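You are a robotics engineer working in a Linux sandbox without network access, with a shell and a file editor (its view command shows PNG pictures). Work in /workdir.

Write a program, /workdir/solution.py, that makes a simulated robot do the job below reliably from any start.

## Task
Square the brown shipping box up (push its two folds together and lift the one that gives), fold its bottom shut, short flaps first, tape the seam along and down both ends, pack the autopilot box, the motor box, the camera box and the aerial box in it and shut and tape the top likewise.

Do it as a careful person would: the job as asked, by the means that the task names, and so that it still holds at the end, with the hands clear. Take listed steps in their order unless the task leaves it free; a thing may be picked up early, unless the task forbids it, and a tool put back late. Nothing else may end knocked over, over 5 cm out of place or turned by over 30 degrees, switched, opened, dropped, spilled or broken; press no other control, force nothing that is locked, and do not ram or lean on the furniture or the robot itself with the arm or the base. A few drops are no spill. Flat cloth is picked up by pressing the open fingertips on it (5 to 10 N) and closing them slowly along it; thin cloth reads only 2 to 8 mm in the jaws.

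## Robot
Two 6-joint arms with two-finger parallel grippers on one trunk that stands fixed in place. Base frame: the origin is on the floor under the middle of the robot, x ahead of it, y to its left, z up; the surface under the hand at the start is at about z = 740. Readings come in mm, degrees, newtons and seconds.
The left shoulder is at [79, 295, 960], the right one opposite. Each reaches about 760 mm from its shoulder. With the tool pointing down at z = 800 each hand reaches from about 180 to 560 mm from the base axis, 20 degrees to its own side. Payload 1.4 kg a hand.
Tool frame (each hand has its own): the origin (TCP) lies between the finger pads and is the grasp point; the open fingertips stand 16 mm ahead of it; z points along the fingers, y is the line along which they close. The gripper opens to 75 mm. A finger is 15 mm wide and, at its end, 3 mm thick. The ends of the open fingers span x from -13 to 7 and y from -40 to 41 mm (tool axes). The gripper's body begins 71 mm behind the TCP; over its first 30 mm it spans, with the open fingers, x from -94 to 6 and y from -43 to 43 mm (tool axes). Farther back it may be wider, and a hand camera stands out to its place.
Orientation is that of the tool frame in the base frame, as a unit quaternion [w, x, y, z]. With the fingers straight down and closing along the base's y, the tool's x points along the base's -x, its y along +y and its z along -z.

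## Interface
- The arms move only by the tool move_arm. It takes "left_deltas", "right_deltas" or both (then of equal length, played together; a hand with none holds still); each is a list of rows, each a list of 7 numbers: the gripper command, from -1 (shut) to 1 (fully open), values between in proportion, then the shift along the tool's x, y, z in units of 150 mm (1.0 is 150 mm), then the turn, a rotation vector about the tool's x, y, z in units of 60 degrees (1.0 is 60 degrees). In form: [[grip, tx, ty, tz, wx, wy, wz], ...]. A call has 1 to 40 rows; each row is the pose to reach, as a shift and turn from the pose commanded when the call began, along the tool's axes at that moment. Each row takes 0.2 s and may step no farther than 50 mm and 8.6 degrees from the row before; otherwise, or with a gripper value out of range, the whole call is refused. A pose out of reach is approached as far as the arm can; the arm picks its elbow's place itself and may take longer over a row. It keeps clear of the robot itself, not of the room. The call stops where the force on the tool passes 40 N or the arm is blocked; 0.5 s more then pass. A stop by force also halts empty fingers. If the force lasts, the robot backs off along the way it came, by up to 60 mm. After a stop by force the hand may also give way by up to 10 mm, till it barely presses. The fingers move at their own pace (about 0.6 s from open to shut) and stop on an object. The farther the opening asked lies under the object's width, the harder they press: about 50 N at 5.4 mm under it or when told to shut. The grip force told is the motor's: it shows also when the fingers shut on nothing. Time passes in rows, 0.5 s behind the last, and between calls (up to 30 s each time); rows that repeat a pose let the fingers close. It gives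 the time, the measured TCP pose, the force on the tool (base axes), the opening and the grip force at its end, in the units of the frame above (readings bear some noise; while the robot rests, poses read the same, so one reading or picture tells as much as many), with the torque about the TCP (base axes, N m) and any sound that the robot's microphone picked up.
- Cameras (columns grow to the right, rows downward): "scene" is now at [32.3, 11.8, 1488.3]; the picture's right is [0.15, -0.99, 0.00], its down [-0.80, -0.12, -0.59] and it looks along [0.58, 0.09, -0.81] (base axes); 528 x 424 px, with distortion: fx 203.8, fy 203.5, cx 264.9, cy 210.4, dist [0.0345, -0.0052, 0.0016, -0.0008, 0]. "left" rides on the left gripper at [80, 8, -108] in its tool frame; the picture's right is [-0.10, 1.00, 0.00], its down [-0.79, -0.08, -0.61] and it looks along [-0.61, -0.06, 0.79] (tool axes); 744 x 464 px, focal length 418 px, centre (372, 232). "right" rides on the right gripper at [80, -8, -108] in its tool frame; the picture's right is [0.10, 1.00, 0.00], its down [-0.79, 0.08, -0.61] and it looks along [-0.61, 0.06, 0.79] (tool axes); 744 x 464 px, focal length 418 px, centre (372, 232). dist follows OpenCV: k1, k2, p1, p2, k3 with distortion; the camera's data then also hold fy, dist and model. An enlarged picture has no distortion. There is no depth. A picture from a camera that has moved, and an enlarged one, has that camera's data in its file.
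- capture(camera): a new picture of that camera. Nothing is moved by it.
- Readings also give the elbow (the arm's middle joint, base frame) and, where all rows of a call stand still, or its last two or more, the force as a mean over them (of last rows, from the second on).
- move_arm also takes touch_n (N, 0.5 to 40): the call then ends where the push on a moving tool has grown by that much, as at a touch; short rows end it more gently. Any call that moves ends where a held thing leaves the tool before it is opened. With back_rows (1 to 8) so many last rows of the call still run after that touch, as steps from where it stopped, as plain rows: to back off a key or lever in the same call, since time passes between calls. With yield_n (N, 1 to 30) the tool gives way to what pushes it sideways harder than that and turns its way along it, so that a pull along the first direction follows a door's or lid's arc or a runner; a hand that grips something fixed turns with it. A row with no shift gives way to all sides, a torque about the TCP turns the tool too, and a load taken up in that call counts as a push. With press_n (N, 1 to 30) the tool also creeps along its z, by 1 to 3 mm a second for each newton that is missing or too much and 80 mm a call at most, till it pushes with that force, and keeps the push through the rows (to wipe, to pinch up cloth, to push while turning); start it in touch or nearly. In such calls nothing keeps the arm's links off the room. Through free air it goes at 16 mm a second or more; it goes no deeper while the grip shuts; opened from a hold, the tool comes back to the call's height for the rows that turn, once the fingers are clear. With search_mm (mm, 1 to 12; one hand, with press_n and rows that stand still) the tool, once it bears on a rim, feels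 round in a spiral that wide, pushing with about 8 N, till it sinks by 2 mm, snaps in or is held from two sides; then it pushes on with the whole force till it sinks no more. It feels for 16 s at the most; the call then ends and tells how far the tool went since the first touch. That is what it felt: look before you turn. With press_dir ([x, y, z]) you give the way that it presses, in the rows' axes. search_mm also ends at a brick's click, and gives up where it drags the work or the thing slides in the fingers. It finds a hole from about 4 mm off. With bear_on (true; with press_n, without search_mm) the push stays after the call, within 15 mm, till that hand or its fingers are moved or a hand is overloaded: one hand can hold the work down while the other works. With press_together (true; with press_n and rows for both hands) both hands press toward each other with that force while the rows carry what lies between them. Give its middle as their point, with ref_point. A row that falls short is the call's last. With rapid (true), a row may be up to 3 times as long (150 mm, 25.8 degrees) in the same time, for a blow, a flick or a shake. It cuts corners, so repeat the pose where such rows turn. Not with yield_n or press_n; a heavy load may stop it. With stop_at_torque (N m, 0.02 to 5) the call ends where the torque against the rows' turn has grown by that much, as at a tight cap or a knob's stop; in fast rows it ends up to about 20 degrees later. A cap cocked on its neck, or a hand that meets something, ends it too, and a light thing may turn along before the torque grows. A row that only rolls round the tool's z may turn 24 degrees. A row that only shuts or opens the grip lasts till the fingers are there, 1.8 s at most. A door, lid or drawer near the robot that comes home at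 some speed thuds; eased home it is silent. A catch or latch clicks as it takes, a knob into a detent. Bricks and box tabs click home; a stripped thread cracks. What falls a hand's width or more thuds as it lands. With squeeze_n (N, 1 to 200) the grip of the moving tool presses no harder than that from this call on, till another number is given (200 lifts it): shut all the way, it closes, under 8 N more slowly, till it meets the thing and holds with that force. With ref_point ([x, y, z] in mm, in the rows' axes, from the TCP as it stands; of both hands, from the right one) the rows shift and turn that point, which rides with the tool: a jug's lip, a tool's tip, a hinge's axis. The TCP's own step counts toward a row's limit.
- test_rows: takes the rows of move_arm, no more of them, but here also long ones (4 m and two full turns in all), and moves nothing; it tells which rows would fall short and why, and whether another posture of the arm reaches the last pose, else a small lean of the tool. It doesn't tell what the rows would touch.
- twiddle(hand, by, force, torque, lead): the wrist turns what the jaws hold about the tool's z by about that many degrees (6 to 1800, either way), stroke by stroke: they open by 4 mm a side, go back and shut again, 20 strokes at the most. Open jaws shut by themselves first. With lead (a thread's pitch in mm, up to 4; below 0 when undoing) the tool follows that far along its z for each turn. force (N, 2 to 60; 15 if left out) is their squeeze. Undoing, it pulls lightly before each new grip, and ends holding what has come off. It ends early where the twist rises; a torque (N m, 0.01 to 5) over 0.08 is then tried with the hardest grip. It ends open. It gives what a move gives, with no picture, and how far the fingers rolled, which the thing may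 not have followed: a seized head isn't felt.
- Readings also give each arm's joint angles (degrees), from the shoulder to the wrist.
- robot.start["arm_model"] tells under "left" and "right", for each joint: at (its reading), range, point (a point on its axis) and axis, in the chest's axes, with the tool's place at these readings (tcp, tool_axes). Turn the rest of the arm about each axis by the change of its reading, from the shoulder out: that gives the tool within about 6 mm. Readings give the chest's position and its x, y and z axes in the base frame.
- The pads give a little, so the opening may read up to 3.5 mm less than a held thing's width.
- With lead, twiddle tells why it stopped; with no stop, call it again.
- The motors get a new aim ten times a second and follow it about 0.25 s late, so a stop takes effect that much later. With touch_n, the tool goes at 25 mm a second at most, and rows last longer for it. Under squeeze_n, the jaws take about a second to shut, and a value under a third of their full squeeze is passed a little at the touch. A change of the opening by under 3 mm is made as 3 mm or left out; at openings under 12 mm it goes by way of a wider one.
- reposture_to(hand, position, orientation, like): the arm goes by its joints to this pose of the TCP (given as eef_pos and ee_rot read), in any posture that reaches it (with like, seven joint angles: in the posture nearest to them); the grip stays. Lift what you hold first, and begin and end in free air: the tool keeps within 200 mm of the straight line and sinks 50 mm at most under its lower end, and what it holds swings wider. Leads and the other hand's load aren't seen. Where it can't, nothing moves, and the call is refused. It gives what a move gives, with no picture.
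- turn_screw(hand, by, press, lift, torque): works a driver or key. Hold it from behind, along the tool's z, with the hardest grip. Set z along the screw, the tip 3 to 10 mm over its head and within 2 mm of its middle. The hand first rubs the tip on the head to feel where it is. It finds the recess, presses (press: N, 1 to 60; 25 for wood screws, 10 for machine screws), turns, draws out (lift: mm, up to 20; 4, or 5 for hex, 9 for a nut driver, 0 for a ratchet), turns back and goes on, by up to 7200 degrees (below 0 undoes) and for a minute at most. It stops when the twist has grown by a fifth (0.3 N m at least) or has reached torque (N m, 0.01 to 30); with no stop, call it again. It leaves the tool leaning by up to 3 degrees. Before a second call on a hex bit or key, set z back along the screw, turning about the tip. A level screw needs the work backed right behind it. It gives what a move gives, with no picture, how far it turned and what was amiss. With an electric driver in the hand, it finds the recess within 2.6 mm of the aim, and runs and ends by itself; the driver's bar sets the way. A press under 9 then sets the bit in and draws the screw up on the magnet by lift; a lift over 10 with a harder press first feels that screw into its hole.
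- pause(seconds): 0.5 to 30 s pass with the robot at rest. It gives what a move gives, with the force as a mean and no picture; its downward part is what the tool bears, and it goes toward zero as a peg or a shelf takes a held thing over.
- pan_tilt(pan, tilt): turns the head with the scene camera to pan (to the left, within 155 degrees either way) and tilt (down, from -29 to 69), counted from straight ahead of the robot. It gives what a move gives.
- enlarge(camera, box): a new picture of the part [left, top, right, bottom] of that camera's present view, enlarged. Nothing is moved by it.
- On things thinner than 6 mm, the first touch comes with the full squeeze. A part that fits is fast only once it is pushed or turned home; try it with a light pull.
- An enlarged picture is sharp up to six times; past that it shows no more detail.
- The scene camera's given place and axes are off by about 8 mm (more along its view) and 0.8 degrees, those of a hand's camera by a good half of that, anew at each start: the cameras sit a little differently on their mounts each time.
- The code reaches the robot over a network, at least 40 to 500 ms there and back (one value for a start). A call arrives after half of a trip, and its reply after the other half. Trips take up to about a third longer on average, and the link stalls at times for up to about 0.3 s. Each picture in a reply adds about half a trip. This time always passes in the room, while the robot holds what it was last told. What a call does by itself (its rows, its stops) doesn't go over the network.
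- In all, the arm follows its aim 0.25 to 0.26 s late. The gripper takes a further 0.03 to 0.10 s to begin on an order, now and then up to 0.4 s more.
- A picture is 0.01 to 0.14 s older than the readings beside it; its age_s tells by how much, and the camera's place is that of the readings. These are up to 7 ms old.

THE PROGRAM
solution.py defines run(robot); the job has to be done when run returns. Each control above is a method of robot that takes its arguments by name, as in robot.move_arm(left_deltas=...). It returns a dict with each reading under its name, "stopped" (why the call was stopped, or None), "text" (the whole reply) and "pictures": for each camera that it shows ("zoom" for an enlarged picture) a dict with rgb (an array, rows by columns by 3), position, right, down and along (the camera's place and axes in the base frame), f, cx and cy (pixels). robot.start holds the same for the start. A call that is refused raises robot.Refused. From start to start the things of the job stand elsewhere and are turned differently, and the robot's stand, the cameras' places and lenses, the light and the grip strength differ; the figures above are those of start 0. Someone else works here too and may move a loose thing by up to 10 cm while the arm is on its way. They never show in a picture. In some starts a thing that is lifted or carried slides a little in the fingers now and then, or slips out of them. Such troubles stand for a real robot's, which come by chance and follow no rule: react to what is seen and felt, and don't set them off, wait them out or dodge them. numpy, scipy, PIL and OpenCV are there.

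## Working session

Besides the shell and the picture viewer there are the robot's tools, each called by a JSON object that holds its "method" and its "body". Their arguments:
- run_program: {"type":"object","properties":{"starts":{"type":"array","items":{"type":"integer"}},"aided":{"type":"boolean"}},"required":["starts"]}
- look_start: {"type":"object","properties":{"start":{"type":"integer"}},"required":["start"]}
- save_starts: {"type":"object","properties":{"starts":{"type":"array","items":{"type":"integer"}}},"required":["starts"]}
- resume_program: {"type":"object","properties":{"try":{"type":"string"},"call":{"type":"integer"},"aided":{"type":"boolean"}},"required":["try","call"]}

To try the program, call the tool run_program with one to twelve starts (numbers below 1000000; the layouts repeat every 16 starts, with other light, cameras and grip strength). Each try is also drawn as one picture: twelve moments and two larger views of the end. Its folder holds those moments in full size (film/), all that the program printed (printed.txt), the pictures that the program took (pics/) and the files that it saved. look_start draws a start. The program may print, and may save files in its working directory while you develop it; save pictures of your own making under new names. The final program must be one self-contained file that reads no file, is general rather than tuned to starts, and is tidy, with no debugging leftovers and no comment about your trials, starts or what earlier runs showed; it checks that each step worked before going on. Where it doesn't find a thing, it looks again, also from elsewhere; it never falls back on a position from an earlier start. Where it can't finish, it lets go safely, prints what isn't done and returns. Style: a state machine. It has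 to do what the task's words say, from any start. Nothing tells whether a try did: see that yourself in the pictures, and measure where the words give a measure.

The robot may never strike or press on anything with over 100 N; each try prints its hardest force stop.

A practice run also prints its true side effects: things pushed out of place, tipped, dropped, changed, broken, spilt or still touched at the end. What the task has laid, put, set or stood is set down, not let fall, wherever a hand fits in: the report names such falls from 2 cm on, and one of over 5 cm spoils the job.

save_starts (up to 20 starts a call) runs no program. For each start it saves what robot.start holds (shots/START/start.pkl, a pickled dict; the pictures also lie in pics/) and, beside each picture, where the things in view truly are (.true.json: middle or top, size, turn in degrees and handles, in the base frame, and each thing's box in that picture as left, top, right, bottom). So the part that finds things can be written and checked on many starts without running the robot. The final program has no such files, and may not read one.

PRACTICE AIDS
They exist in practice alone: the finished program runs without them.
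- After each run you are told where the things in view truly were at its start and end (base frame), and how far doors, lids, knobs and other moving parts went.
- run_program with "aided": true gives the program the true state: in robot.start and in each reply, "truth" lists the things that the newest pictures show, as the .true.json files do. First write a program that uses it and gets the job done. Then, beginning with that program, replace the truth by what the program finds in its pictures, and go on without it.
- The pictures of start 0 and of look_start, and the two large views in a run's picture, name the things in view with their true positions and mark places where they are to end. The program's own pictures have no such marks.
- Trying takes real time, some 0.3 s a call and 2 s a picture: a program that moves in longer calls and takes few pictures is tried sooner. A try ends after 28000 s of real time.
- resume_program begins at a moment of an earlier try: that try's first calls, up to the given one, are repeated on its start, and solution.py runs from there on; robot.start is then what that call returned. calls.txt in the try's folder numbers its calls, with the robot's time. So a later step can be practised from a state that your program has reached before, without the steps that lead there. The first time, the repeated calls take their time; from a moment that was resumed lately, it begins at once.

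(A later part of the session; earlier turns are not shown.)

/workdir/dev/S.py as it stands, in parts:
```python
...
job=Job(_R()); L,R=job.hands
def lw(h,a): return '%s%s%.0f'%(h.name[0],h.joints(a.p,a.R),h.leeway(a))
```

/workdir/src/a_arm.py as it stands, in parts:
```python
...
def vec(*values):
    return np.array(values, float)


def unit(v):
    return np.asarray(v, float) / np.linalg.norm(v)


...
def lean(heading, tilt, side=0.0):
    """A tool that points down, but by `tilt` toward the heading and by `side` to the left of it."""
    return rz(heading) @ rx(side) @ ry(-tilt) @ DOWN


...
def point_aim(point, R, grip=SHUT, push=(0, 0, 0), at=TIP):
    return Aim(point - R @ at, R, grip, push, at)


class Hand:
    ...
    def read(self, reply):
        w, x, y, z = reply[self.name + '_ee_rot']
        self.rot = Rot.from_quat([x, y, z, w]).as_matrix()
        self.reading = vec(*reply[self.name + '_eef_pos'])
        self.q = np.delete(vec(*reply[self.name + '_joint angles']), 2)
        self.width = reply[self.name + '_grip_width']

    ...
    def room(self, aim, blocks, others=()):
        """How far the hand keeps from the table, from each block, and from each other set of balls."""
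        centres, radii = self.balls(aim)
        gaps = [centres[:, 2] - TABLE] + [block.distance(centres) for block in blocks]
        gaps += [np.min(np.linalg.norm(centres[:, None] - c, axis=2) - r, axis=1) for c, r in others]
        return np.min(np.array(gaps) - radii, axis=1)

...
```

```bash
cd /workdir; cat src/d_job.py; cat src/e_main.py; cat dev/z_dev.py; cat dev/build.sh
```

```text
    # ------------------------------------------------------------ turning the box over

    def stand(self):
        """Pinches both near short flaps of the lying box and turns it a quarter over, so that they point up."""
        rig, foot, skew = self.rig, WALL / 2 + self.box.form[1], 58 * cos(self.box.form[0])
        lying = self.box.place.moved(0, max(0.0, 445 - self.box.place.x))
        standing = self.packing if self.end == 'top' else Place(418, -25, -90)

        def pinch(angle, pitch, grip=SHUT, lift=0.0):
            place = lying.moved(skew, 0).toward(standing, angle / 90)
            turn = rz(place.yaw + 90) @ ry(angle)
            middle = place.at(0, 0, foot * sin(angle) + 77 * cos(angle) + lift)
            return {h: Aim(middle + turn @ (-108, 111 * h.side, -13), turn @ lean(0, 90 - pitch), grip) for h in self.hands}

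        def entering(v, inward, heading, pitch, up=0.0):
            return {h: point_aim(lying.at(skew - h.side * (111 - inward), v, 57 + up),
                                 lean(lying.yaw + 90 - heading * h.side, 90 - pitch), gap(50), at=TIP - (0, 25 * h.side, 0))
                    for h in self.hands}

        self.travel(entering(-139, -45, 45, 38, 25))
        rig.do(entering(-139, -10, 45, 35))
        rig.settle(*self.hands)
        rig.do(Leg(entering(-139, 17, 45, 35), step=20), Leg(entering(-120, 22, 32, 30), step=15),
               Leg(entering(-110, 24, 20, 27), step=15), Leg(pinch(0, 27, gap(50)), step=12))
        rig.settle(*self.hands, tries=1)
        rig.do(Leg(pinch(0, 27), rows=4), *(pinch(angle, 27, lift=3) for angle in (15, 30, 45)))
        for h in self.hands:
            rig.do(Leg({h: pinch(45, 27, gap(14), 3)[h]}, rows=3), {h: pinch(45, -12, gap(14), 3)[h]})
            rig.settle(h, tries=1)
            rig.do(Leg({h: Aim(grip=SHUT)}, rows=3))
        rig.do(*(pinch(angle, -12, lift=9) for angle in (60, 75, 90)))
        rig.settle(*self.hands, tries=1)
        rig.do(Leg(pinch(90, -12, lift=-1), step=5), Leg(pinch(90, -12, gap(30), -1), rows=3),
               {h: aim.back(50) for h, aim in pinch(90, -12, gap(30)).items()})
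        self.box.place, self.box.shape, self.box.period = standing, carton, 180
        self.box.form = (RIM[self.end], 0.0, 0.0)
        self.stand_aside()
        self.locate(self.box)
        return 'short_flaps' if self.end == 'bottom' else 'pack'

    def lay(self):
        """Takes the shut box between two fingertips, lets it swing round them, and lays it down, open end near."""
        rig = self.rig
        self.stand_aside()
        start = self.locate(self.box)
        end = self.station.moved(0, 17)

        def pins(share, z, force, wide=0.0, near=0.0):
            place = start.moved(0, -58 - near).toward(end.moved(0, -33), share)
            aims = {}
            for h in self.hands:
                inward = place.R[:, 0] * h.side
                pitch = np.interp(share, [0, 1], (25, 35) if h is self.left else (62, 38))
                R = place.R @ rx(pitch) @ ry(-33 * h.side) @ rz(90) @ DOWN
                aims[h] = point_aim(place.at(0, 0, z) - inward * (113 + wide), R, SHUT, inward * force + UP * 0.08 * force)
            return aims

        self.travel(pins(0, 100, 0, 24, 45))
        rig.do(pins(0, 90, 0, 18))
        rig.settle(*self.hands)
        rig.do(Leg(pins(0, 88, 0), step=10), Leg(pins(0, 88, 8), rows=3))
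        rig.do(Leg(pins(0.1, 130, 8), step=12), Leg(pins(0.3, 160, 8), step=10), Leg(pins(0.5, 172, 8), step=10),
               Leg(pins(1, 172, 8), step=20), Leg(pins(1, 134, 8), step=8), Leg(pins(1, 134, 0), rows=2),
               Leg(pins(1, 140, 0, 40), step=15))
        self.end = 'top'
        self.box.place, self.box.shape, self.box.period, self.box.form = self.station, tube, 360, (90.0, CARD)
        self.stand_aside()
        self.locate(self.box)
        return 'stand'

    def swivel(self):
        """Slides and turns the standing box by a long flap to where both hands can work along its seam."""
        h, rig = self.left, self.rig
        start, rim = self.box.place, self.box.form[0]
        if start.near(self.taping, 14, 6):
            return 'long_flaps'

        def pinch(share, grip, up=0.0):
            place = start.toward(self.taping, share)
            return {h: Aim(place.at(-30, -76, rim + 56 + up), lean(place.yaw, 40), grip)}

        self.travel(pinch(0, gap(46), 55))
        rig.do(Leg(pinch(0, gap(46)), step=20))
        rig.settle(h, tries=2)
        rig.do(Leg(pinch(0, SHUT), rows=4), *(Leg(pinch(share, SHUT, 2), step=15) for share in (0.3, 0.6, 1)), pinch(1, SHUT))
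        rig.settle(h, tries=2)
        rig.do(Leg(pinch(1, gap(46)), rows=3), pinch(1, gap(46), 55))
        self.box.place = self.taping
        self.stand_aside(h)
        self.locate(self.box)
        return 'swivel'

    # ------------------------------------------------------------ folding the flaps

    def short_flaps(self):
        """Pushes both short flaps in at once, far enough that they stay down."""
        rig, place, rim = self.rig, self.box.place, self.box.form[0]
        most = 152 if self.end == 'bottom' else 145

        def push(angle, share=1.0, off=3.0, radius=58.0):
            aims = {}
            for h in self.hands:
                inward = place.R[:, 0] * h.side
                along, across = inward * sin(angle) + UP * cos(angle), inward * cos(angle) - UP * sin(angle)
                tip = place.at(0, -5, rim - 4) - inward * 108 + along * radius - across * off
                R = lean(bearing(inward), np.interp(angle, [0, 90, 135, 160], [50, 33, 20, 14]), 15 * h.side)
                aims[h] = point_aim(tip, R, SHUT, across * share * crease(angle) / radius)
            return aims

        self.travel(push(0, 0, 50, 62))
        rig.do(push(0, 0, 18))
        rig.settle(*self.hands)
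        rig.do(*(Leg(push(a), step=12) for a in (0, 22, 45, 68, 90, 112, 133, most)))
        rig.wait(4)
        rig.do(push(120, 0.5), push(90, 0), push(50, 0), push(15, 0, 20, 85))
        self.box.form = (rim, 90.0, 0.0)
        self.stand_aside()
        self.locate(self.box)
        return 'ready_gun' if self.end == 'bottom' else 'swivel'

    def long_flaps(self):
        """Pinches each long flap at its near end and creases it."""
        h, rig, place, rim = self.left, self.rig, self.box.place, self.box.form[0]

        def pinch(side, angle, grip, back=0.0, press=0.0):
            turn = place.R @ rx(side * angle)
            spot = place.at(0, 75 * side, rim - 0.5) + turn @ (-97, 0, 54)
            return {h: Aim(spot, turn @ lean(0, 70 if side > 0 else 60), grip, -UP * press).back(back)}

        for side in (-1, 1):
            most = max([60] + [a for a in range(62, 81, 2) if h.leeway(pinch(side, a, SHUT)[h]) > 2])
            self.travel(pinch(side, 0, gap(45), 60))
            rig.do(Leg(pinch(side, 0, gap(45)), step=20))
            rig.settle(h, tries=2)
            rig.do(Leg(pinch(side, 0, SHUT), rows=4), *(pinch(side, a, SHUT, press=4) for a in (0, 25, 50, most)))
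            rig.wait(4)
            rig.do(pinch(side, 42, SHUT), Leg(pinch(side, 42, gap(19)), rows=3), pinch(side, 42, gap(19), 60))
        self.box.form = (rim, 90.0, 45.0)
        self.stand_aside(h)
        self.locate(self.box)
        return 'hold'

    def hold(self):
        """Presses both long flaps shut under the spread fingers of the left hand."""
        h, rig, place, rim = self.left, self.rig, self.box.place, self.box.form[0]

        def press(z, opening, force):
            return {h: point_aim(place.at(-58, 0, rim + 1.5 + z), lean(place.yaw, 40), gap(opening), -UP * force)}

        self.travel(press(90, 75, 0))
        rig.do(press(55, 75, 0))
        rig.settle(h)
        rig.do(Leg(press(25, 75, 10), step=10), Leg(press(3, 58, 18), step=10), Leg(press(3, 48, 18), rows=3))
        if h.error()[2] > 9:
            raise Trouble('the long flaps do not shut')
        self.box.form = (rim, 90.0, 90.0)
        self.glance(self.box)
        return 'tape'

    # ------------------------------------------------------------ the tape gun

    def gun_grasp(self, taping):
        """The jaws on the handle, in the gun's axes: turned for taping, or as it can be taken where it first lies."""
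        if taping:
            return lean(0, 12) @ rz(180)
        home = self.gun_home
        reaches = [tilt for tilt in (25, 31) if self.right.leeway(Aim(home.at(*HANDLE + UP * 75), lean(home.yaw, tilt))) > 8]
        return lean(0, min(reaches + [37]))

    def gun_aim(self, place, taping, grip):
        return Aim(place.at(*HANDLE + UP * GUN_MIDDLE), place.R @ self.gun_grasp(taping), grip)

    def take_gun(self, taping):
        h, rig = self.right, self.rig
        down = self.gun_aim(self.locate(self.gun), taping, gap(60))
        self.travel({h: down.back(60)})
        rig.settle(h)
        rig.do(Leg({h: down}, step=18))
        rig.settle(h, tries=2)
        if h.error()[2] < 9:
            rig.do(Leg({h: Aim(grip=SHUT)}, rows=4))
        if not 16 < h.width < 28:
            rig.do(Leg({h: Aim(grip=gap(60))}, rows=3), {h: down.back(60)})
            raise Trouble('the tape gun was missed')
        axes = self.gun_grasp(taping)
        parts = vec([*ROLL, 50], [*ROLLER, 20], [105, -30, 0, 30], [-140, -17, 0, 20], [-95, -17, 0, 20])
        h.bear(5.5, vec(55, 17, 0) @ axes, np.c_[(parts[:, :3] - HANDLE) @ axes, parts[:, 3]])
        self.held = self.gun
        rig.do(Leg({h: down.shifted(UP * 40, SHUT)}, rows=3))

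    def leave_gun(self, place, taping):
        h, rig = self.right, self.rig
        down = self.gun_aim(place, taping, SHUT)
        self.travel({h: down.shifted(UP * 40)})
        rig.settle(h, tries=1)
        rig.do(Leg({h: down}, step=8))
        h.bear()
        self.gun.place, self.held = place, None
        rig.do(Leg({h: down}, rows=2), Leg({h: Aim(grip=gap(60))}, rows=3), {h: down.back(70, gap(60))})
        self.stand_aside(h)

    def gun_rest(self):
        """Where the gun waits, turned so that it can be taken for taping."""
        return Place(460, -480, 55).moved(*-HANDLE[:2])

    def ready_gun(self):
        self.park(self.right)
        self.take_gun(False)
        self.leave_gun(self.gun_rest(), False)
        return 'swivel'

    def stow_gun(self):
        self.park(self.right)
        if self.locate(self.gun).near(self.gun_home, 25, 12):
            return 'finish'
        self.take_gun(False)
        self.leave_gun(self.gun_home, False)
        return 'stow_gun'

    def tape(self):
        """Rolls the tape up the far wall, along the seam and down the near wall, hearing it unwind bit by bit."""
        left, right, rig = self.left, self.right, self.rig
        place, top = self.box.place, self.box.form[0] + 1.5
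        self.park(right)
        self.take_gun(True)
        axes = lean(0, 17) @ rz(180)
        roller, off = (ROLLER - HANDLE) @ axes, np.zeros(3)

        def gun_at(u, z, pitch, push=(0, 0, 0)):
            R = place.R @ ry(pitch) @ rx(90) @ axes
            return {right: point_aim(place.at(*off + (u, 0, top + z)), R, SHUT, place.R @ push, roller)}

        def felt():
            return place.local(right.point(roller)) - off - UP * top

        def roll(spots, inward, force, bits):
            """Presses the roller on at the spots (u, z, pitch) in turn till so many bits have ripped off the roll."""
            inward, laid, quiet = vec(*inward), 0, 0
            for u, z, pitch in spots:
                rig.do(Leg(gun_at(u, z, pitch, inward * force), rows=1 if laid or quiet else 3))
                quiet += 1
                if 'rip' in rig.heard:
                    laid, quiet = laid + 1, 1
                if laid == bits:
                    break
            return laid

        self.travel(gun_at(160, -20, 85))
        rig.do(gun_at(148, -62, 85))
        rig.settle(right)
        rig.do(Leg(gun_at(125.5, -62, 85), step=8))
        laid = roll([(125.5, z, 85) for z in range(-62, 12, 6)], (-1, 0, 0), 7, 3)
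        off[0] += felt()[0] - 125.5
        rig.do(Leg({right: right.aim.shifted(0)}, rows=2), gun_at(138, 30, 80), gun_at(104, 30, 75), gun_at(104, 12, 75))
        pitch = lambda u: np.interp(u, [-100, 30, 104], [32, 70, 75])
        laid += roll([(u, 12, pitch(u)) for u in range(104, 0, -8)], (0, 0, -1), 9, 5)
        u0 = place.local(right.aim.point())[0] - off[0]
        rig.do(Leg({left: left.aim.shifted(place.R @ (-10, 0, 0))}, rows=3), {left: left.aim.shifted(place.R @ (-70, 90, 50), SHUT)})
        self.stand_aside(left)
        laid += roll([(u, 12, pitch(u)) for u in np.arange(u0 - 8, -125, -8)], (0, 0, -1), 9, 7)
        off[2] += felt()[2] - 12

        def pin(z, push=(0, 0, 0)):
            return {left: point_aim(place.at(30, 35, top + z), lean(place.yaw, 25, -35), SHUT, place.R @ push)}

        self.travel(pin(45))
        rig.do(Leg(pin(0), step=15), pin(0, (0, 0, -14)))
        rig.do(Leg({right: right.aim.shifted(0)}, rows=2), gun_at(-110, 30, 30), gun_at(-145, 25, 25), gun_at(-142, -7, 25))
        rig.settle(right)
        rig.do(Leg(gun_at(-125.5, -7, 25), step=8), pin(0, (-4, 0, -14)))
        laid += roll([(-125.5, z, 25) for z in range(-7, -75, -6)], (1, 0, 0), 7, 3)
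        z = place.local(right.aim.point())[2] - off[2] - top
        for tilt in (45, 52, 58, 64):
            rig.do(gun_at(-125.5, z, tilt, (5, 0, 0)))
            if 'snap' in rig.heard:
                break
        rig.do(Leg({**gun_at(-125.5, z, tilt), **pin(0, (0, 0, -14))}, rows=2), gun_at(-150, z + 20, 50), gun_at(-150, 45, 45),
               Leg(pin(0), rows=3), pin(45))
        print('tape bits', laid)
        self.stand_aside(left)
        self.leave_gun(self.gun_rest(), True)
        return 'lay' if self.end == 'bottom' else 'stow_gun'

    # ------------------------------------------------------------ packing

    def pack(self):
        """Puts the next small box in."""
        if not self.loose:
            self.stand_aside()
            self.locate(self.box)
            return 'short_flaps'
        h, rig, item = self.left, self.rig, self.loose[0]
        self.park(h)
        place = self.locate(self.box)
        grasp = self.packing_grasp(item, self.locate(item), self.blocks(item))
        if not grasp:
            if not self.shift(item, [self.box.block()]):
                raise Trouble('the %s box cannot be reached' % item.name)
            return 'pack'
        self.pick(item, grasp)
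        u, v, tilt, side, along = PACKING[item.name]

        def over(share, up):
            turn = place.R @ rx(side * share)
            middle = place.at(u - 8 * np.sign(u) * (1 - share), v * share, 2 * CARD + up + item.form[1] / 2 * abs(sin(side * share)))
            return Aim(middle + turn @ (along, 0, grasp.point[2]), turn @ lean(0, max(tilt, (up - 140) / 3)), SHUT)

        self.travel({h: over(0.3, 195)})
        rig.settle(h)
        rig.do(Leg({h: over(0.3, 110)}, step=20), Leg({h: over(0.6, 55)}, step=15))
        rig.settle(h, tries=1)
        rig.do(Leg({h: over(1, 15)}, step=10), Leg({h: over(1, -2)}, step=6))
        h.bear()
        self.held, wide = None, gap(grasp.width + 9)
        self.loose.remove(item)
        rig.do(Leg({h: Aim(grip=wide)}, rows=3), Leg({h: over(0.8, 40).shifted(0, wide)}, step=12),
               Leg({h: over(0.4, 100).shifted(0, gap(20))}, step=20), {h: over(0.3, 190).shifted(0, gap(20))})
        return 'pack'

    def finish(self):
        self.park()
        self.locate(self.box)
        return None

    # ------------------------------------------------------------ running

    def let_go(self):
        """Frees both hands gently and draws them back."""
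        self.rig.go(Leg({h: Aim() for h in self.hands}, rows=2))

    def run(self, state='calibrate'):
        visits, troubles = {}, 0
        while state:
            visits[state] = visits.get(state, 0) + 1
            try:
                if visits[state] > 12:
                    troubles = np.inf
                    raise Trouble('it does not succeed')
                state = getattr(self, state)()
            except (Trouble, self.rig.robot.Refused) as trouble:
                print('%s: %s' % (state, trouble))
                troubles += 1
                self.let_go()
                if troubles > 2:
                    return


def run(robot):
    Job(robot).run()


# ================================================================ development only
import base64, pickle, re, sys, traceback, zlib
np.set_printoptions(precision=1, suppress=True, linewidth=200)
_LOG, _ST = open('log.txt', 'w'), open('state.txt', 'w')
DEV = dict(n=0, t=0.0, truth={}, reply=None)


def log(*a):
    s = ' '.join(str(x) for x in a)
    print(re.sub(r'-0\b(?!\.\d)', '0', re.sub(r' +', ' ', s.replace('. ', ' ').replace('.]', ']'))).replace('[ ', '['), file=_LOG, flush=True)


class Counted:
    def __init__(self, robot):
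        self._r, self.start, self.Refused = robot, robot.start, robot.Refused

    def __getattr__(self, name):
        def call(**k):
            out = getattr(self._r, name)(**k)
            DEV['n'] += 1; DEV['t'] = out.get('clock', DEV['t']); DEV['reply'] = out
            if 'truth' in out:
                DEV['truth'] = {t['name'].replace('brown shipping box', 'B').replace(' flap', '').replace(' bottom', '_b').replace(' top', '_t'): t for t in out['truth']}
            return out
        return call


def freeze(o):
    if isinstance(o, np.ndarray): return ('nd', o.tolist(), str(o.dtype))
    if isinstance(o, np.generic): return o.item()
    if isinstance(o, (Place, Aim, Thing, Grasp)): return ('obj', type(o).__name__, freeze(vars(o)))
    if callable(o): return ('fn', o.__name__)
    if isinstance(o, dict): return {k: freeze(v) for k, v in o.items()}
    if isinstance(o, list): return [freeze(v) for v in o]
    if isinstance(o, tuple): return ('tu', [freeze(v) for v in o])
    return o


def thaw(o):
    if isinstance(o, dict): return {k: thaw(v) for k, v in o.items()}
    if isinstance(o, list): return [thaw(v) for v in o]
    if isinstance(o, tuple):
        if o[0] == 'nd': return np.array(o[1], o[2])
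        if o[0] == 'fn': return globals()[o[1]]
        if o[0] == 'tu': return tuple(thaw(v) for v in o[1])
        x = object.__new__(globals()[o[1]]); vars(x).update(thaw(o[2])); return x
    return o


def dump(job, state):
    d = dict(job={k: v for k, v in vars(job).items() if k not in ('rig', 'left', 'right', 'hands', 'eye', 'held', 'visits') and not callable(v)},
             held=job.held and job.held.name, hands=[vars(h) for h in job.hands], eye={k: getattr(job.eye, k) for k in ('shift', 'twist', 'tints')})
    print(DEV['n'], state, base64.b64encode(zlib.compress(pickle.dumps(freeze(d), 2))).decode(), file=_ST, flush=True)


def angles():
    return ' '.join('%s=%.0f' % (n[2:].replace(' wall', 'W'), t['now']) for n, t in sorted(DEV['truth'].items()) if abs(t.get('now', 0)) > 2.5 and n not in ('B back wall', 'B right wall'))


def true_place(thing):
    T = DEV['truth']
    if thing.name == 'shipping box':
        if thing.shape is carton:
            t = T.get('B inside'); b = T.get('B')
            if t: return Place(*t['top'][:2], t['yaw'])
            return None
        t = T.get('B')
    else:
        t = T.get('red tape gun' if thing.name == 'tape gun' else thing.name + ' box')
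    return t and Place(*t['centre'][:2], t['yaw'])


def instrument(job):
    rig = job.rig
    go, glance, find, cal, tipf = rig.go, job.glance, View.find, job.eye.calibrate, View.fingertip

    def go2(*legs):
        ok = go(*legs)
        fr = [f for f in traceback.extract_stack()[:-1] if f.name not in ('do', 'travel', 'go2')][-1]
        used = [h for h in job.hands if any(h in getattr(l, 'aims', l) for l in legs)]
        r = DEV['reply']
        log('    .%s:%d #%d t%.0f' % (fr.name, fr.lineno, DEV['n'], DEV['t']), *('%s%s e%s F%s w%.0f' % (h.name[0].upper(), np.round(h.point(h.aim.at)), np.round(h.error()), np.round(r[h.name + '_contact_force']), h.width) for h in used),
            rig.heard.replace('heard: ', '!'), '' if ok else 'STOP ' + str(rig.stopped)[:200])
        return ok

    def find2(self, thing, seeds, loose=()):
        out = find(self, thing, seeds, loose)
        DEV['agree'] = DEV.get('agree', []) + [round(out[0], 2)]
        return out

    def glance2(thing, *a, **k):
        DEV['agree'] = []
        ok = glance(thing, *a, **k)
        p, t = thing.place, true_place(thing)
        err = 'err(%.0f %.0f %.0f)' % (p.x - t.x, p.y - t.y, wrap(p.yaw - t.yaw, min(thing.period, 180))) if t else ''
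        log('  see #%d' % DEV['n'], thing.name.split()[0], 'ok' if ok else 'NO', DEV['agree'], '(%.0f %.0f %.0f)' % (p.x, p.y, p.yaw), np.round(thing.form) if thing is job.box else '', err, angles() if thing is job.box else '')
        return ok

    def cal2(s):
        cal(s)
        e = job.eye
        res = [(v.pixels(v.origin + (t + h.offset - v.origin - e.shift) @ e.twist) - px) / v.scale(t) for v, h, t, px in s]
        log('  cal', len(s), 'shift', e.shift, 'twist', np.degrees(Rot.from_matrix(e.twist).as_rotvec()), 'off', *(h.offset for h in job.hands), 'res', np.round(np.ravel(res)))

    def tip2(self, hand):
        px = tipf(self, hand)
        log('    tip #%d' % DEV['n'], hand.name, px, None if px is None else (px - self.pixels(hand.point())) / self.scale(hand.point()))
        return px

    rig.go, job.glance, View.find, job.eye.calibrate, View.fingertip = go2, glance2, find2, cal2, tip2

    def staged(name, fn):
        def state():
            if name in STOP_AT and DEV.setdefault('seen', {}).get(name, 0) >= STOP_AT[name]:
                dump(job, name); log('== stop before', name, '#%d t%.0f' % (DEV['n'], DEV['t'])); return None
            DEV.setdefault('seen', {})[name] = DEV.get('seen', {}).get(name, 0) + 1
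            dump(job, name); log('== %s #%d t%.0f' % (name, DEV['n'], DEV['t']))
            try:
                return fn()
            except Exception as e:
                log('!! %s' % type(e).__name__, str(e)[:250], [(f.name, f.lineno) for f in traceback.extract_tb(e.__traceback__)][1:])
                raise
        return state
    for name in STATES:
        if hasattr(job, name): setattr(job, name, staged(name, getattr(job, name)))


STATES = 'calibrate survey clear drag square check_square overbend stand short_flaps ready_gun swivel long_flaps hold tape lay pack stow_gun finish recover'.split()


def run(robot):
    job = Job(Counted(robot)); state = 'calibrate'
    if RESUME:
        DEV['n'], state = int(RESUME[0]), RESUME[1]
        d = thaw(pickle.loads(zlib.decompress(base64.b64decode(RESUME[2]))))
        vars(job).update(d['job']); vars(job.eye).update(d['eye'])
        job.held = next((t for t in job.loose + [job.gun, job.box] if t.name == d['held']), None)
        for h, v in zip(job.hands, d['hands']): vars(h).update(v)
        job.eye.turn(*HEAD)
    instrument(job)
    job.run(state)
    log('== end #%d t%.0f' % (DEV['n'], DEV['t']))
#!/bin/bash
# build.sh final | build.sh "{'stand':0}" [TRY CALL [STATE]]
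cd /workdir
cat src/*.py > solution.py
if [ "$1" != final ]; then
  echo "STOP_AT = ${1:-{\}}" >> solution.py
  if [ -n "$2" ]; then l=($(grep "^$3 " runs/$2/state.txt | tail -1)); [ -z "${l[2]}" ] && echo NO STATE
    echo "RESUME = ('${l[0]}', '${4:-${l[1]}}', '${l[2]}')" >> solution.py
  else echo "RESUME = None" >> solution.py; fi
  cat dev/z_dev.py >> solution.py
fi
python3 -m py_compile solution.py
```

```bash
cd /workdir; ls runs | tail -5; ls runs/053_start3/pics | head -50; head -40 runs/053_start3/log.txt; head -30 runs/053_start3/calls.txt; cat dev/mont.py; cat dev/S.py
```

```text
051_start3
052_start3
053_start13
053_start3
053_start9
000_left.json
000_left.png
000_right.json
000_right.png
000_scene.json
000_scene.png
002_scene.json
002_scene.png
004_zoom.json
004_zoom.png
005_zoom.json
005_zoom.png
008_zoom.json
008_zoom.png
009_zoom.json
009_zoom.png
011_zoom.json
011_zoom.png
012_zoom.json
012_zoom.png
014_zoom.json
014_zoom.png
016_zoom.json
016_zoom.png
018_zoom.json
018_zoom.png
019_zoom.json
019_zoom.png
021_zoom.json
021_zoom.png
022_zoom.json
022_zoom.png
023_zoom.json
023_zoom.png
024_zoom.json
024_zoom.png
025_zoom.json
025_zoom.png
026_zoom.json
026_zoom.png
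027_zoom.json
027_zoom.png
030_zoom.json
030_zoom.png
031_zoom.json
031_zoom.png
032_zoom.json
032_zoom.png
033_zoom.json
033_zoom.png
== calibrate #0 t0
 .calibrate:797 #3 t5 L[370 81 964] e[0 1 -1] F[1 -1 -2] w0 R[370 -160 968] e[0 0 3] F[2 1 2] w0 
 tip #4 left [294 124.3] [18.5 -55.6]
 tip #5 right [269.5 217.8] [2.3 2.6]
 .calibrate:797 #6 t7 L[499 91 869] e[-1 1 -1] F[-5 2 1] w0 R[496 -170 866] e[-4 0 -4] F[-2 0 0] w0 
 tip #7 left [281.8 123 ] [10.8 -58 ]
 tip #8 right [251.6 123.2] [-11 -57.5]
 .calibrate:797 #9 t10 L[400 32 858] e[0 -3 -2] F[3 -1 0] w0 R[399 -114 861] e[-1 1 1] F[3 1 -1] w0 
 tip #10 left None None
 tip #11 right None None
 .calibrate:797 #12 t12 L[380 229 849] e[0 -1 -1] F[0 0 0] w0 R[381 -312 851] e[1 -2 1] F[3 -1 0] w0 
 tip #13 left [255.3 120.7] [-4 -59.2]
 tip #14 right [275 118.7] [3.6 -58.3]
 cal 6 shift [-8.1 7.9 -8.4] twist [0.2 3.3 0.3] off [1.6 -4.4 1.2] [-0.4 2.4 0 ] res [-12 5 0 -50 -5 -2 13 1 10 2 -2 6]
== survey #14 t12
 .park:738 #15 t17 L[169 496 978] e[1 0 0] F[0 -2 -2] w0 R[78 -522 980] e[-1 1 4] F[0 2 -2] w0 
 see #17 shipping NO [np.float64(0.69), np.float64(0.69)] (375 -208 91) [2 76] err(-58 -144 1) 
 see #18 shipping ok [np.float64(0.69), np.float64(0.7)] (374 -208 91) [2 76] err(-59 -144 1) 
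 see #19 tape ok [np.float64(0.77), np.float64(0.77)] (456 -405 7) 
 see #20 autopilot ok [np.float64(0.91)] (275 156 -65) err(-59 5 2) 
 see #21 motor ok [np.float64(0.65), np.float64(0.99)] (511 -413 -99) err(-65 -643 2) 
 see #22 camera ok [np.float64(0.87)] (408 149 10) err(-70 5 5) 
 see #23 aerial ok [np.float64(0.83)] (534 133 100) err(-81 1 6) 
== clear #24 t17
 .park:738 #25 t24 L[169 496 978] e[0 0 1] F[0 0 -2] w0 
 see #26 autopilot ok [np.float64(0.9)] (276 157 -66) err(-58 6 1) 
 see #27 motor ok [np.float64(1.0), np.float64(1.0)] (504 -411 -153) err(-72 -641 -52) 
 see #28 camera ok [np.float64(0.87)] (408 149 10) err(-70 5 5) 
 see #29 aerial ok [np.float64(0.83)] (534 133 100) err(-81 1 6) 
 .pick:904 #30 t30 L[275 153 794] e[-1 -3 -2] F[2 1 0] w75 
 .settle:423 #31 t31 L[274 157 793] e[-2 0 -3] F[1 -2 0] w75 
 .settle:423 #32 t32 L[274 158 793] e[-2 2 -3] F[-1 0 -1] w75 
 .settle:423 #33 t33 L[275 157 796] e[-1 1 0] F[3 -3 -2] w75 
 .pick:906 #34 t35 L[278 156 768] e[2 -1 22] F[-5 -2 16] w75 
 .settle:423 #35 t36 L[277 157 765] e[1 1 19] F[-8 -4 31] w74 
 .settle:423 #36 t37 L[277 157 765] e[1 1 19] F[-6 -4 29] w74 
 .pick:911 #37 t38 L[273 158 784] e[-3 1 -12] F[0 0 -1] w75 
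!! Trouble the autopilot box was missed [('clear', 937), ('<genexpr>', 937), ('shift', 896), ('pick', 912)]
 .let_go:1396 #38 t40 L[275 156 785] e[-1 -1 -11] F[0 -1 -2] w75 R[78 -523 981] e[-1 0 4] F[0 1 0] w0 
== clear #38 t40
1 1.3 s pan_tilt
2 1.5 s capture
3 4.8 s move_arm
4 5.1 s enlarge
5 5.5 s enlarge
6 7.4 s move_arm
7 7.6 s enlarge
8 8.0 s enlarge
9 9.5 s move_arm
10 9.7 s enlarge
11 10.1 s enlarge
12 12.3 s move_arm
13 12.6 s enlarge
14 13.0 s enlarge
15 16.8 s move_arm
16 17.0 s enlarge
17 17.6 s enlarge
18 18.4 s enlarge
19 19.5 s enlarge
20 20.5 s enlarge
21 21.0 s enlarge
22 21.7 s enlarge
23 22.3 s enlarge
24 22.6 s enlarge
25 23.7 s move_arm
26 24.0 s enlarge
27 24.3 s enlarge
28 24.9 s enlarge
29 25.3 s enlarge
30 30.3 s move_arm
import cv2,glob,numpy as np,sys
# usage: mont.py cols width out files...
cols=int(sys.argv[1]); W=int(sys.argv[2]); fs=sys.argv[3:]
ims=[cv2.imread(f) for f in fs]
ims=[cv2.resize(i,(W,int(i.shape[0]*W/i.shape[1])),interpolation=cv2.INTER_AREA if W<i.shape[1] else cv2.INTER_CUBIC) for i in ims]
H=max(i.shape[0] for i in ims)
T=[]
for f,i in zip(fs,ims):
    c=np.zeros((H,W,3),np.uint8); c[:i.shape[0]]=i
    cv2.putText(c,f.split('/')[-1][:-4],(3,14),0,0.45,(0,0,255),1); T.append(c)
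while len(T)%cols: T.append(np.zeros_like(T[0]))
cv2.imwrite('/workdir/mont.png',np.vstack([np.hstack(T[i:i+cols]) for i in range(0,len(T),cols)]))
import glob,pickle,json
exec(''.join(open(f).read() for f in sorted(glob.glob('/workdir/src/*.py'))))
np.set_printoptions(precision=0,suppress=True,linewidth=200)
class _R:
    start=pickle.load(open('/workdir/shots/3/start.pkl','rb'))
job=Job(_R()); L,R=job.hands
def lw(h,a): return '%s%s%.0f'%(h.name[0],h.joints(a.p,a.R),h.leeway(a))
```

```bash
cd /workdir; python3 dev/mont.py 4 400 runs/053_start3/pics/{004,005,008,009,011,012,014,016}_zoom.png; python3 -c "
import cv2; print(cv2.imread('runs/053_start3/pics/004_zoom.png').shape)"; cat runs/053_start3/pics/004_zoom.json
```

```text
(425, 528, 3)
{"position": [28.0, -15.8, 1484.3], "right": [-0.2088, -0.9779, 0.0], "down": [-0.8205, 0.1752, -0.5442], "along": [0.5322, -0.1136, -0.839], "f": 997.3, "cx": 536.4, "cy": 184.4, "age_s": 0.065}
```

View /workdir/mont.png

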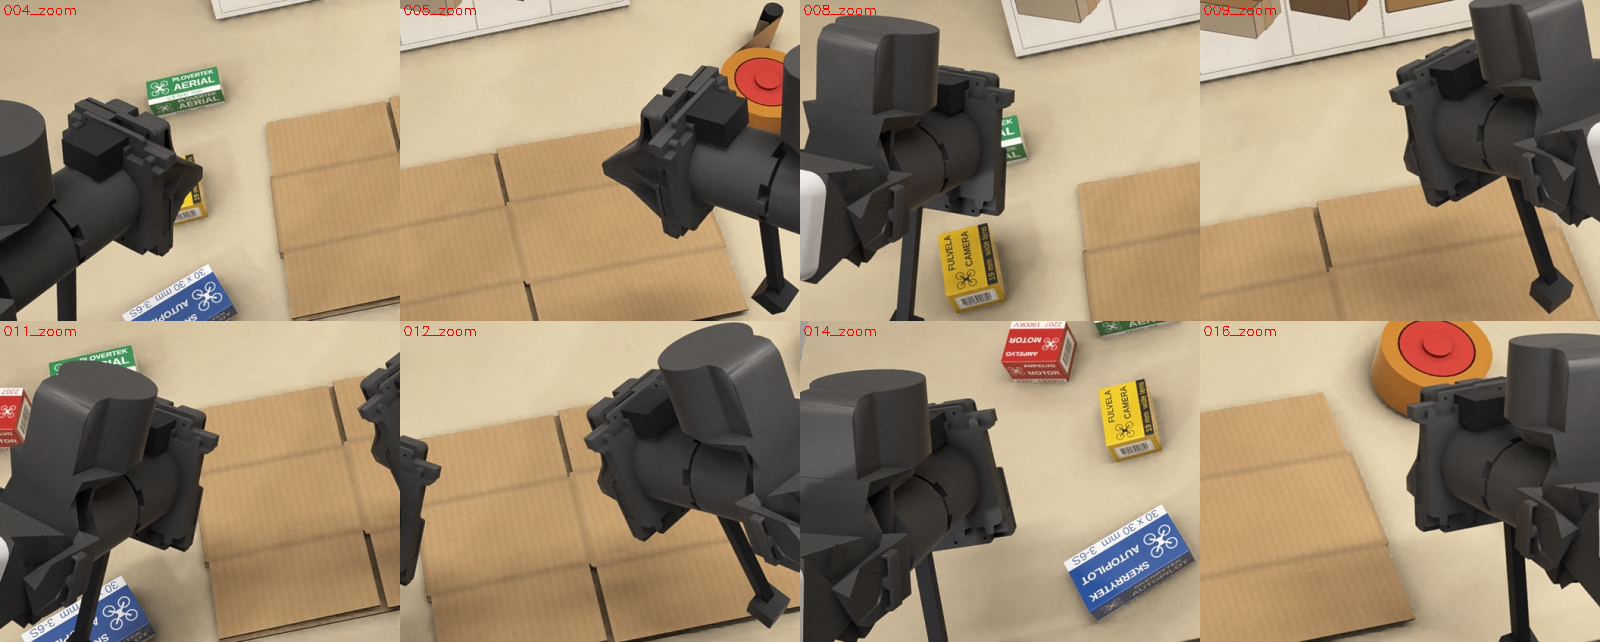

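```bash
cd /workdir; cat > /tmp/t.py <<'E'
exec(open('/workdir/dev/S.py').read())
cam=vec(30,-15,1484)
for x,y,z,hd,t in ((370,120,965,70,65),(520,90,850,75,55),(540,120,860,65,60),(340,90,850,85,50),(350,100,850,80,55),(420,270,850,70,60),(430,260,850,60,55)):
    out=[]
    for h in job.hands:
        tip=vec(x,y*h.side-40,z); a=point_aim(tip,lean(-hd*h.side,t))
        out.append((lw(h,a), round(np.degrees(np.arccos(unit(tip-cam)@a.R[:,2]))), np.round(h.room(a,[]))))
    print(x,y,z,hd,t,out)
E
python3 /tmp/t.py; grep -n -B3 -A3 "crack" runs/053_start9/log.txt | cut -c1-220; grep -n -i "crack\|broken" runs/053_start9/*.txt | cut -c1-300 | head
```

```text
370 120 965 70 65 [('l[ 18.  -9. 134.   2.  44. -29.]41', 67, array([176.])), ('r[  0. -10. 132.  21.  32. -49.]30', 72, array([176.]))]
520 90 850 75 55 [('l[ 17.  37.  95.  11.  46. -43.]44', 59, array([87.])), ('r[  7.  36.  96.  20.  40. -55.]38', 62, array([87.]))]
540 120 860 65 60 [('l[ 13.  34. 103.  -4.  47. -33.]45', 58, array([84.])), ('r[  2.  33. 103.   6.  40. -44.]38', 62, array([84.]))]
340 90 850 85 50 [('l[ 27.  10. 132.   5.  50. -46.]43', 58, array([99.])), ('r[ 12.   7. 134.  20.  43. -64.]41', 62, array([99.]))]
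350 100 850 80 55 [('l[ 24.   9. 137.  -5.  47. -41.]38', 61, array([87.])), ('r[  8.   6. 138.  12.  39. -60.]37', 65, array([87.]))]
420 270 850 70 60 [('l[-10.  18. 125.  21.  31. -71.]29', 73, array([74.])), ('r[-24.  27. 110.  49.  30. -97.]21', 76, array([74.]))]
430 260 850 60 55 [('l[ -5.  13. 131.   5.  42. -51.]40', 63, array([87.])), ('r[-19.  18. 121.  25.  36. -72.]34', 66, array([87.]))]
36- .pick:906 #37 t29 L[326 166 748] e[5 -2 2] F[-1 0 2] w68 
37- .settle:423 #38 t30 L[323 168 745] e[1 -1 -1] F[0 1 0] w68 
38- .pick:909 #39 t31 L[323 168 745] e[1 -1 -1] F[1 -1 2] w33 
39: .pick:915 #40 t33 L[323 167 799] e[1 -2 3] F[1 0 0] w30 !crack 
40- .put:920 #41 t37 L[286 259 799] e[6 -1 3] F[3 -2 0] w29 
41- .put:921 #42 t38 L[287 270 762] e[7 10 18] F[-2 -1 26] w29 
42- .put:924 #43 t40 L[282 263 797] e[2 3 1] F[2 -2 -2] w60 
runs/053_start9/log.txt:39: .pick:915 #40 t33 L[323 167 799] e[1 -2 3] F[1 0 0] w30 !crack 
```

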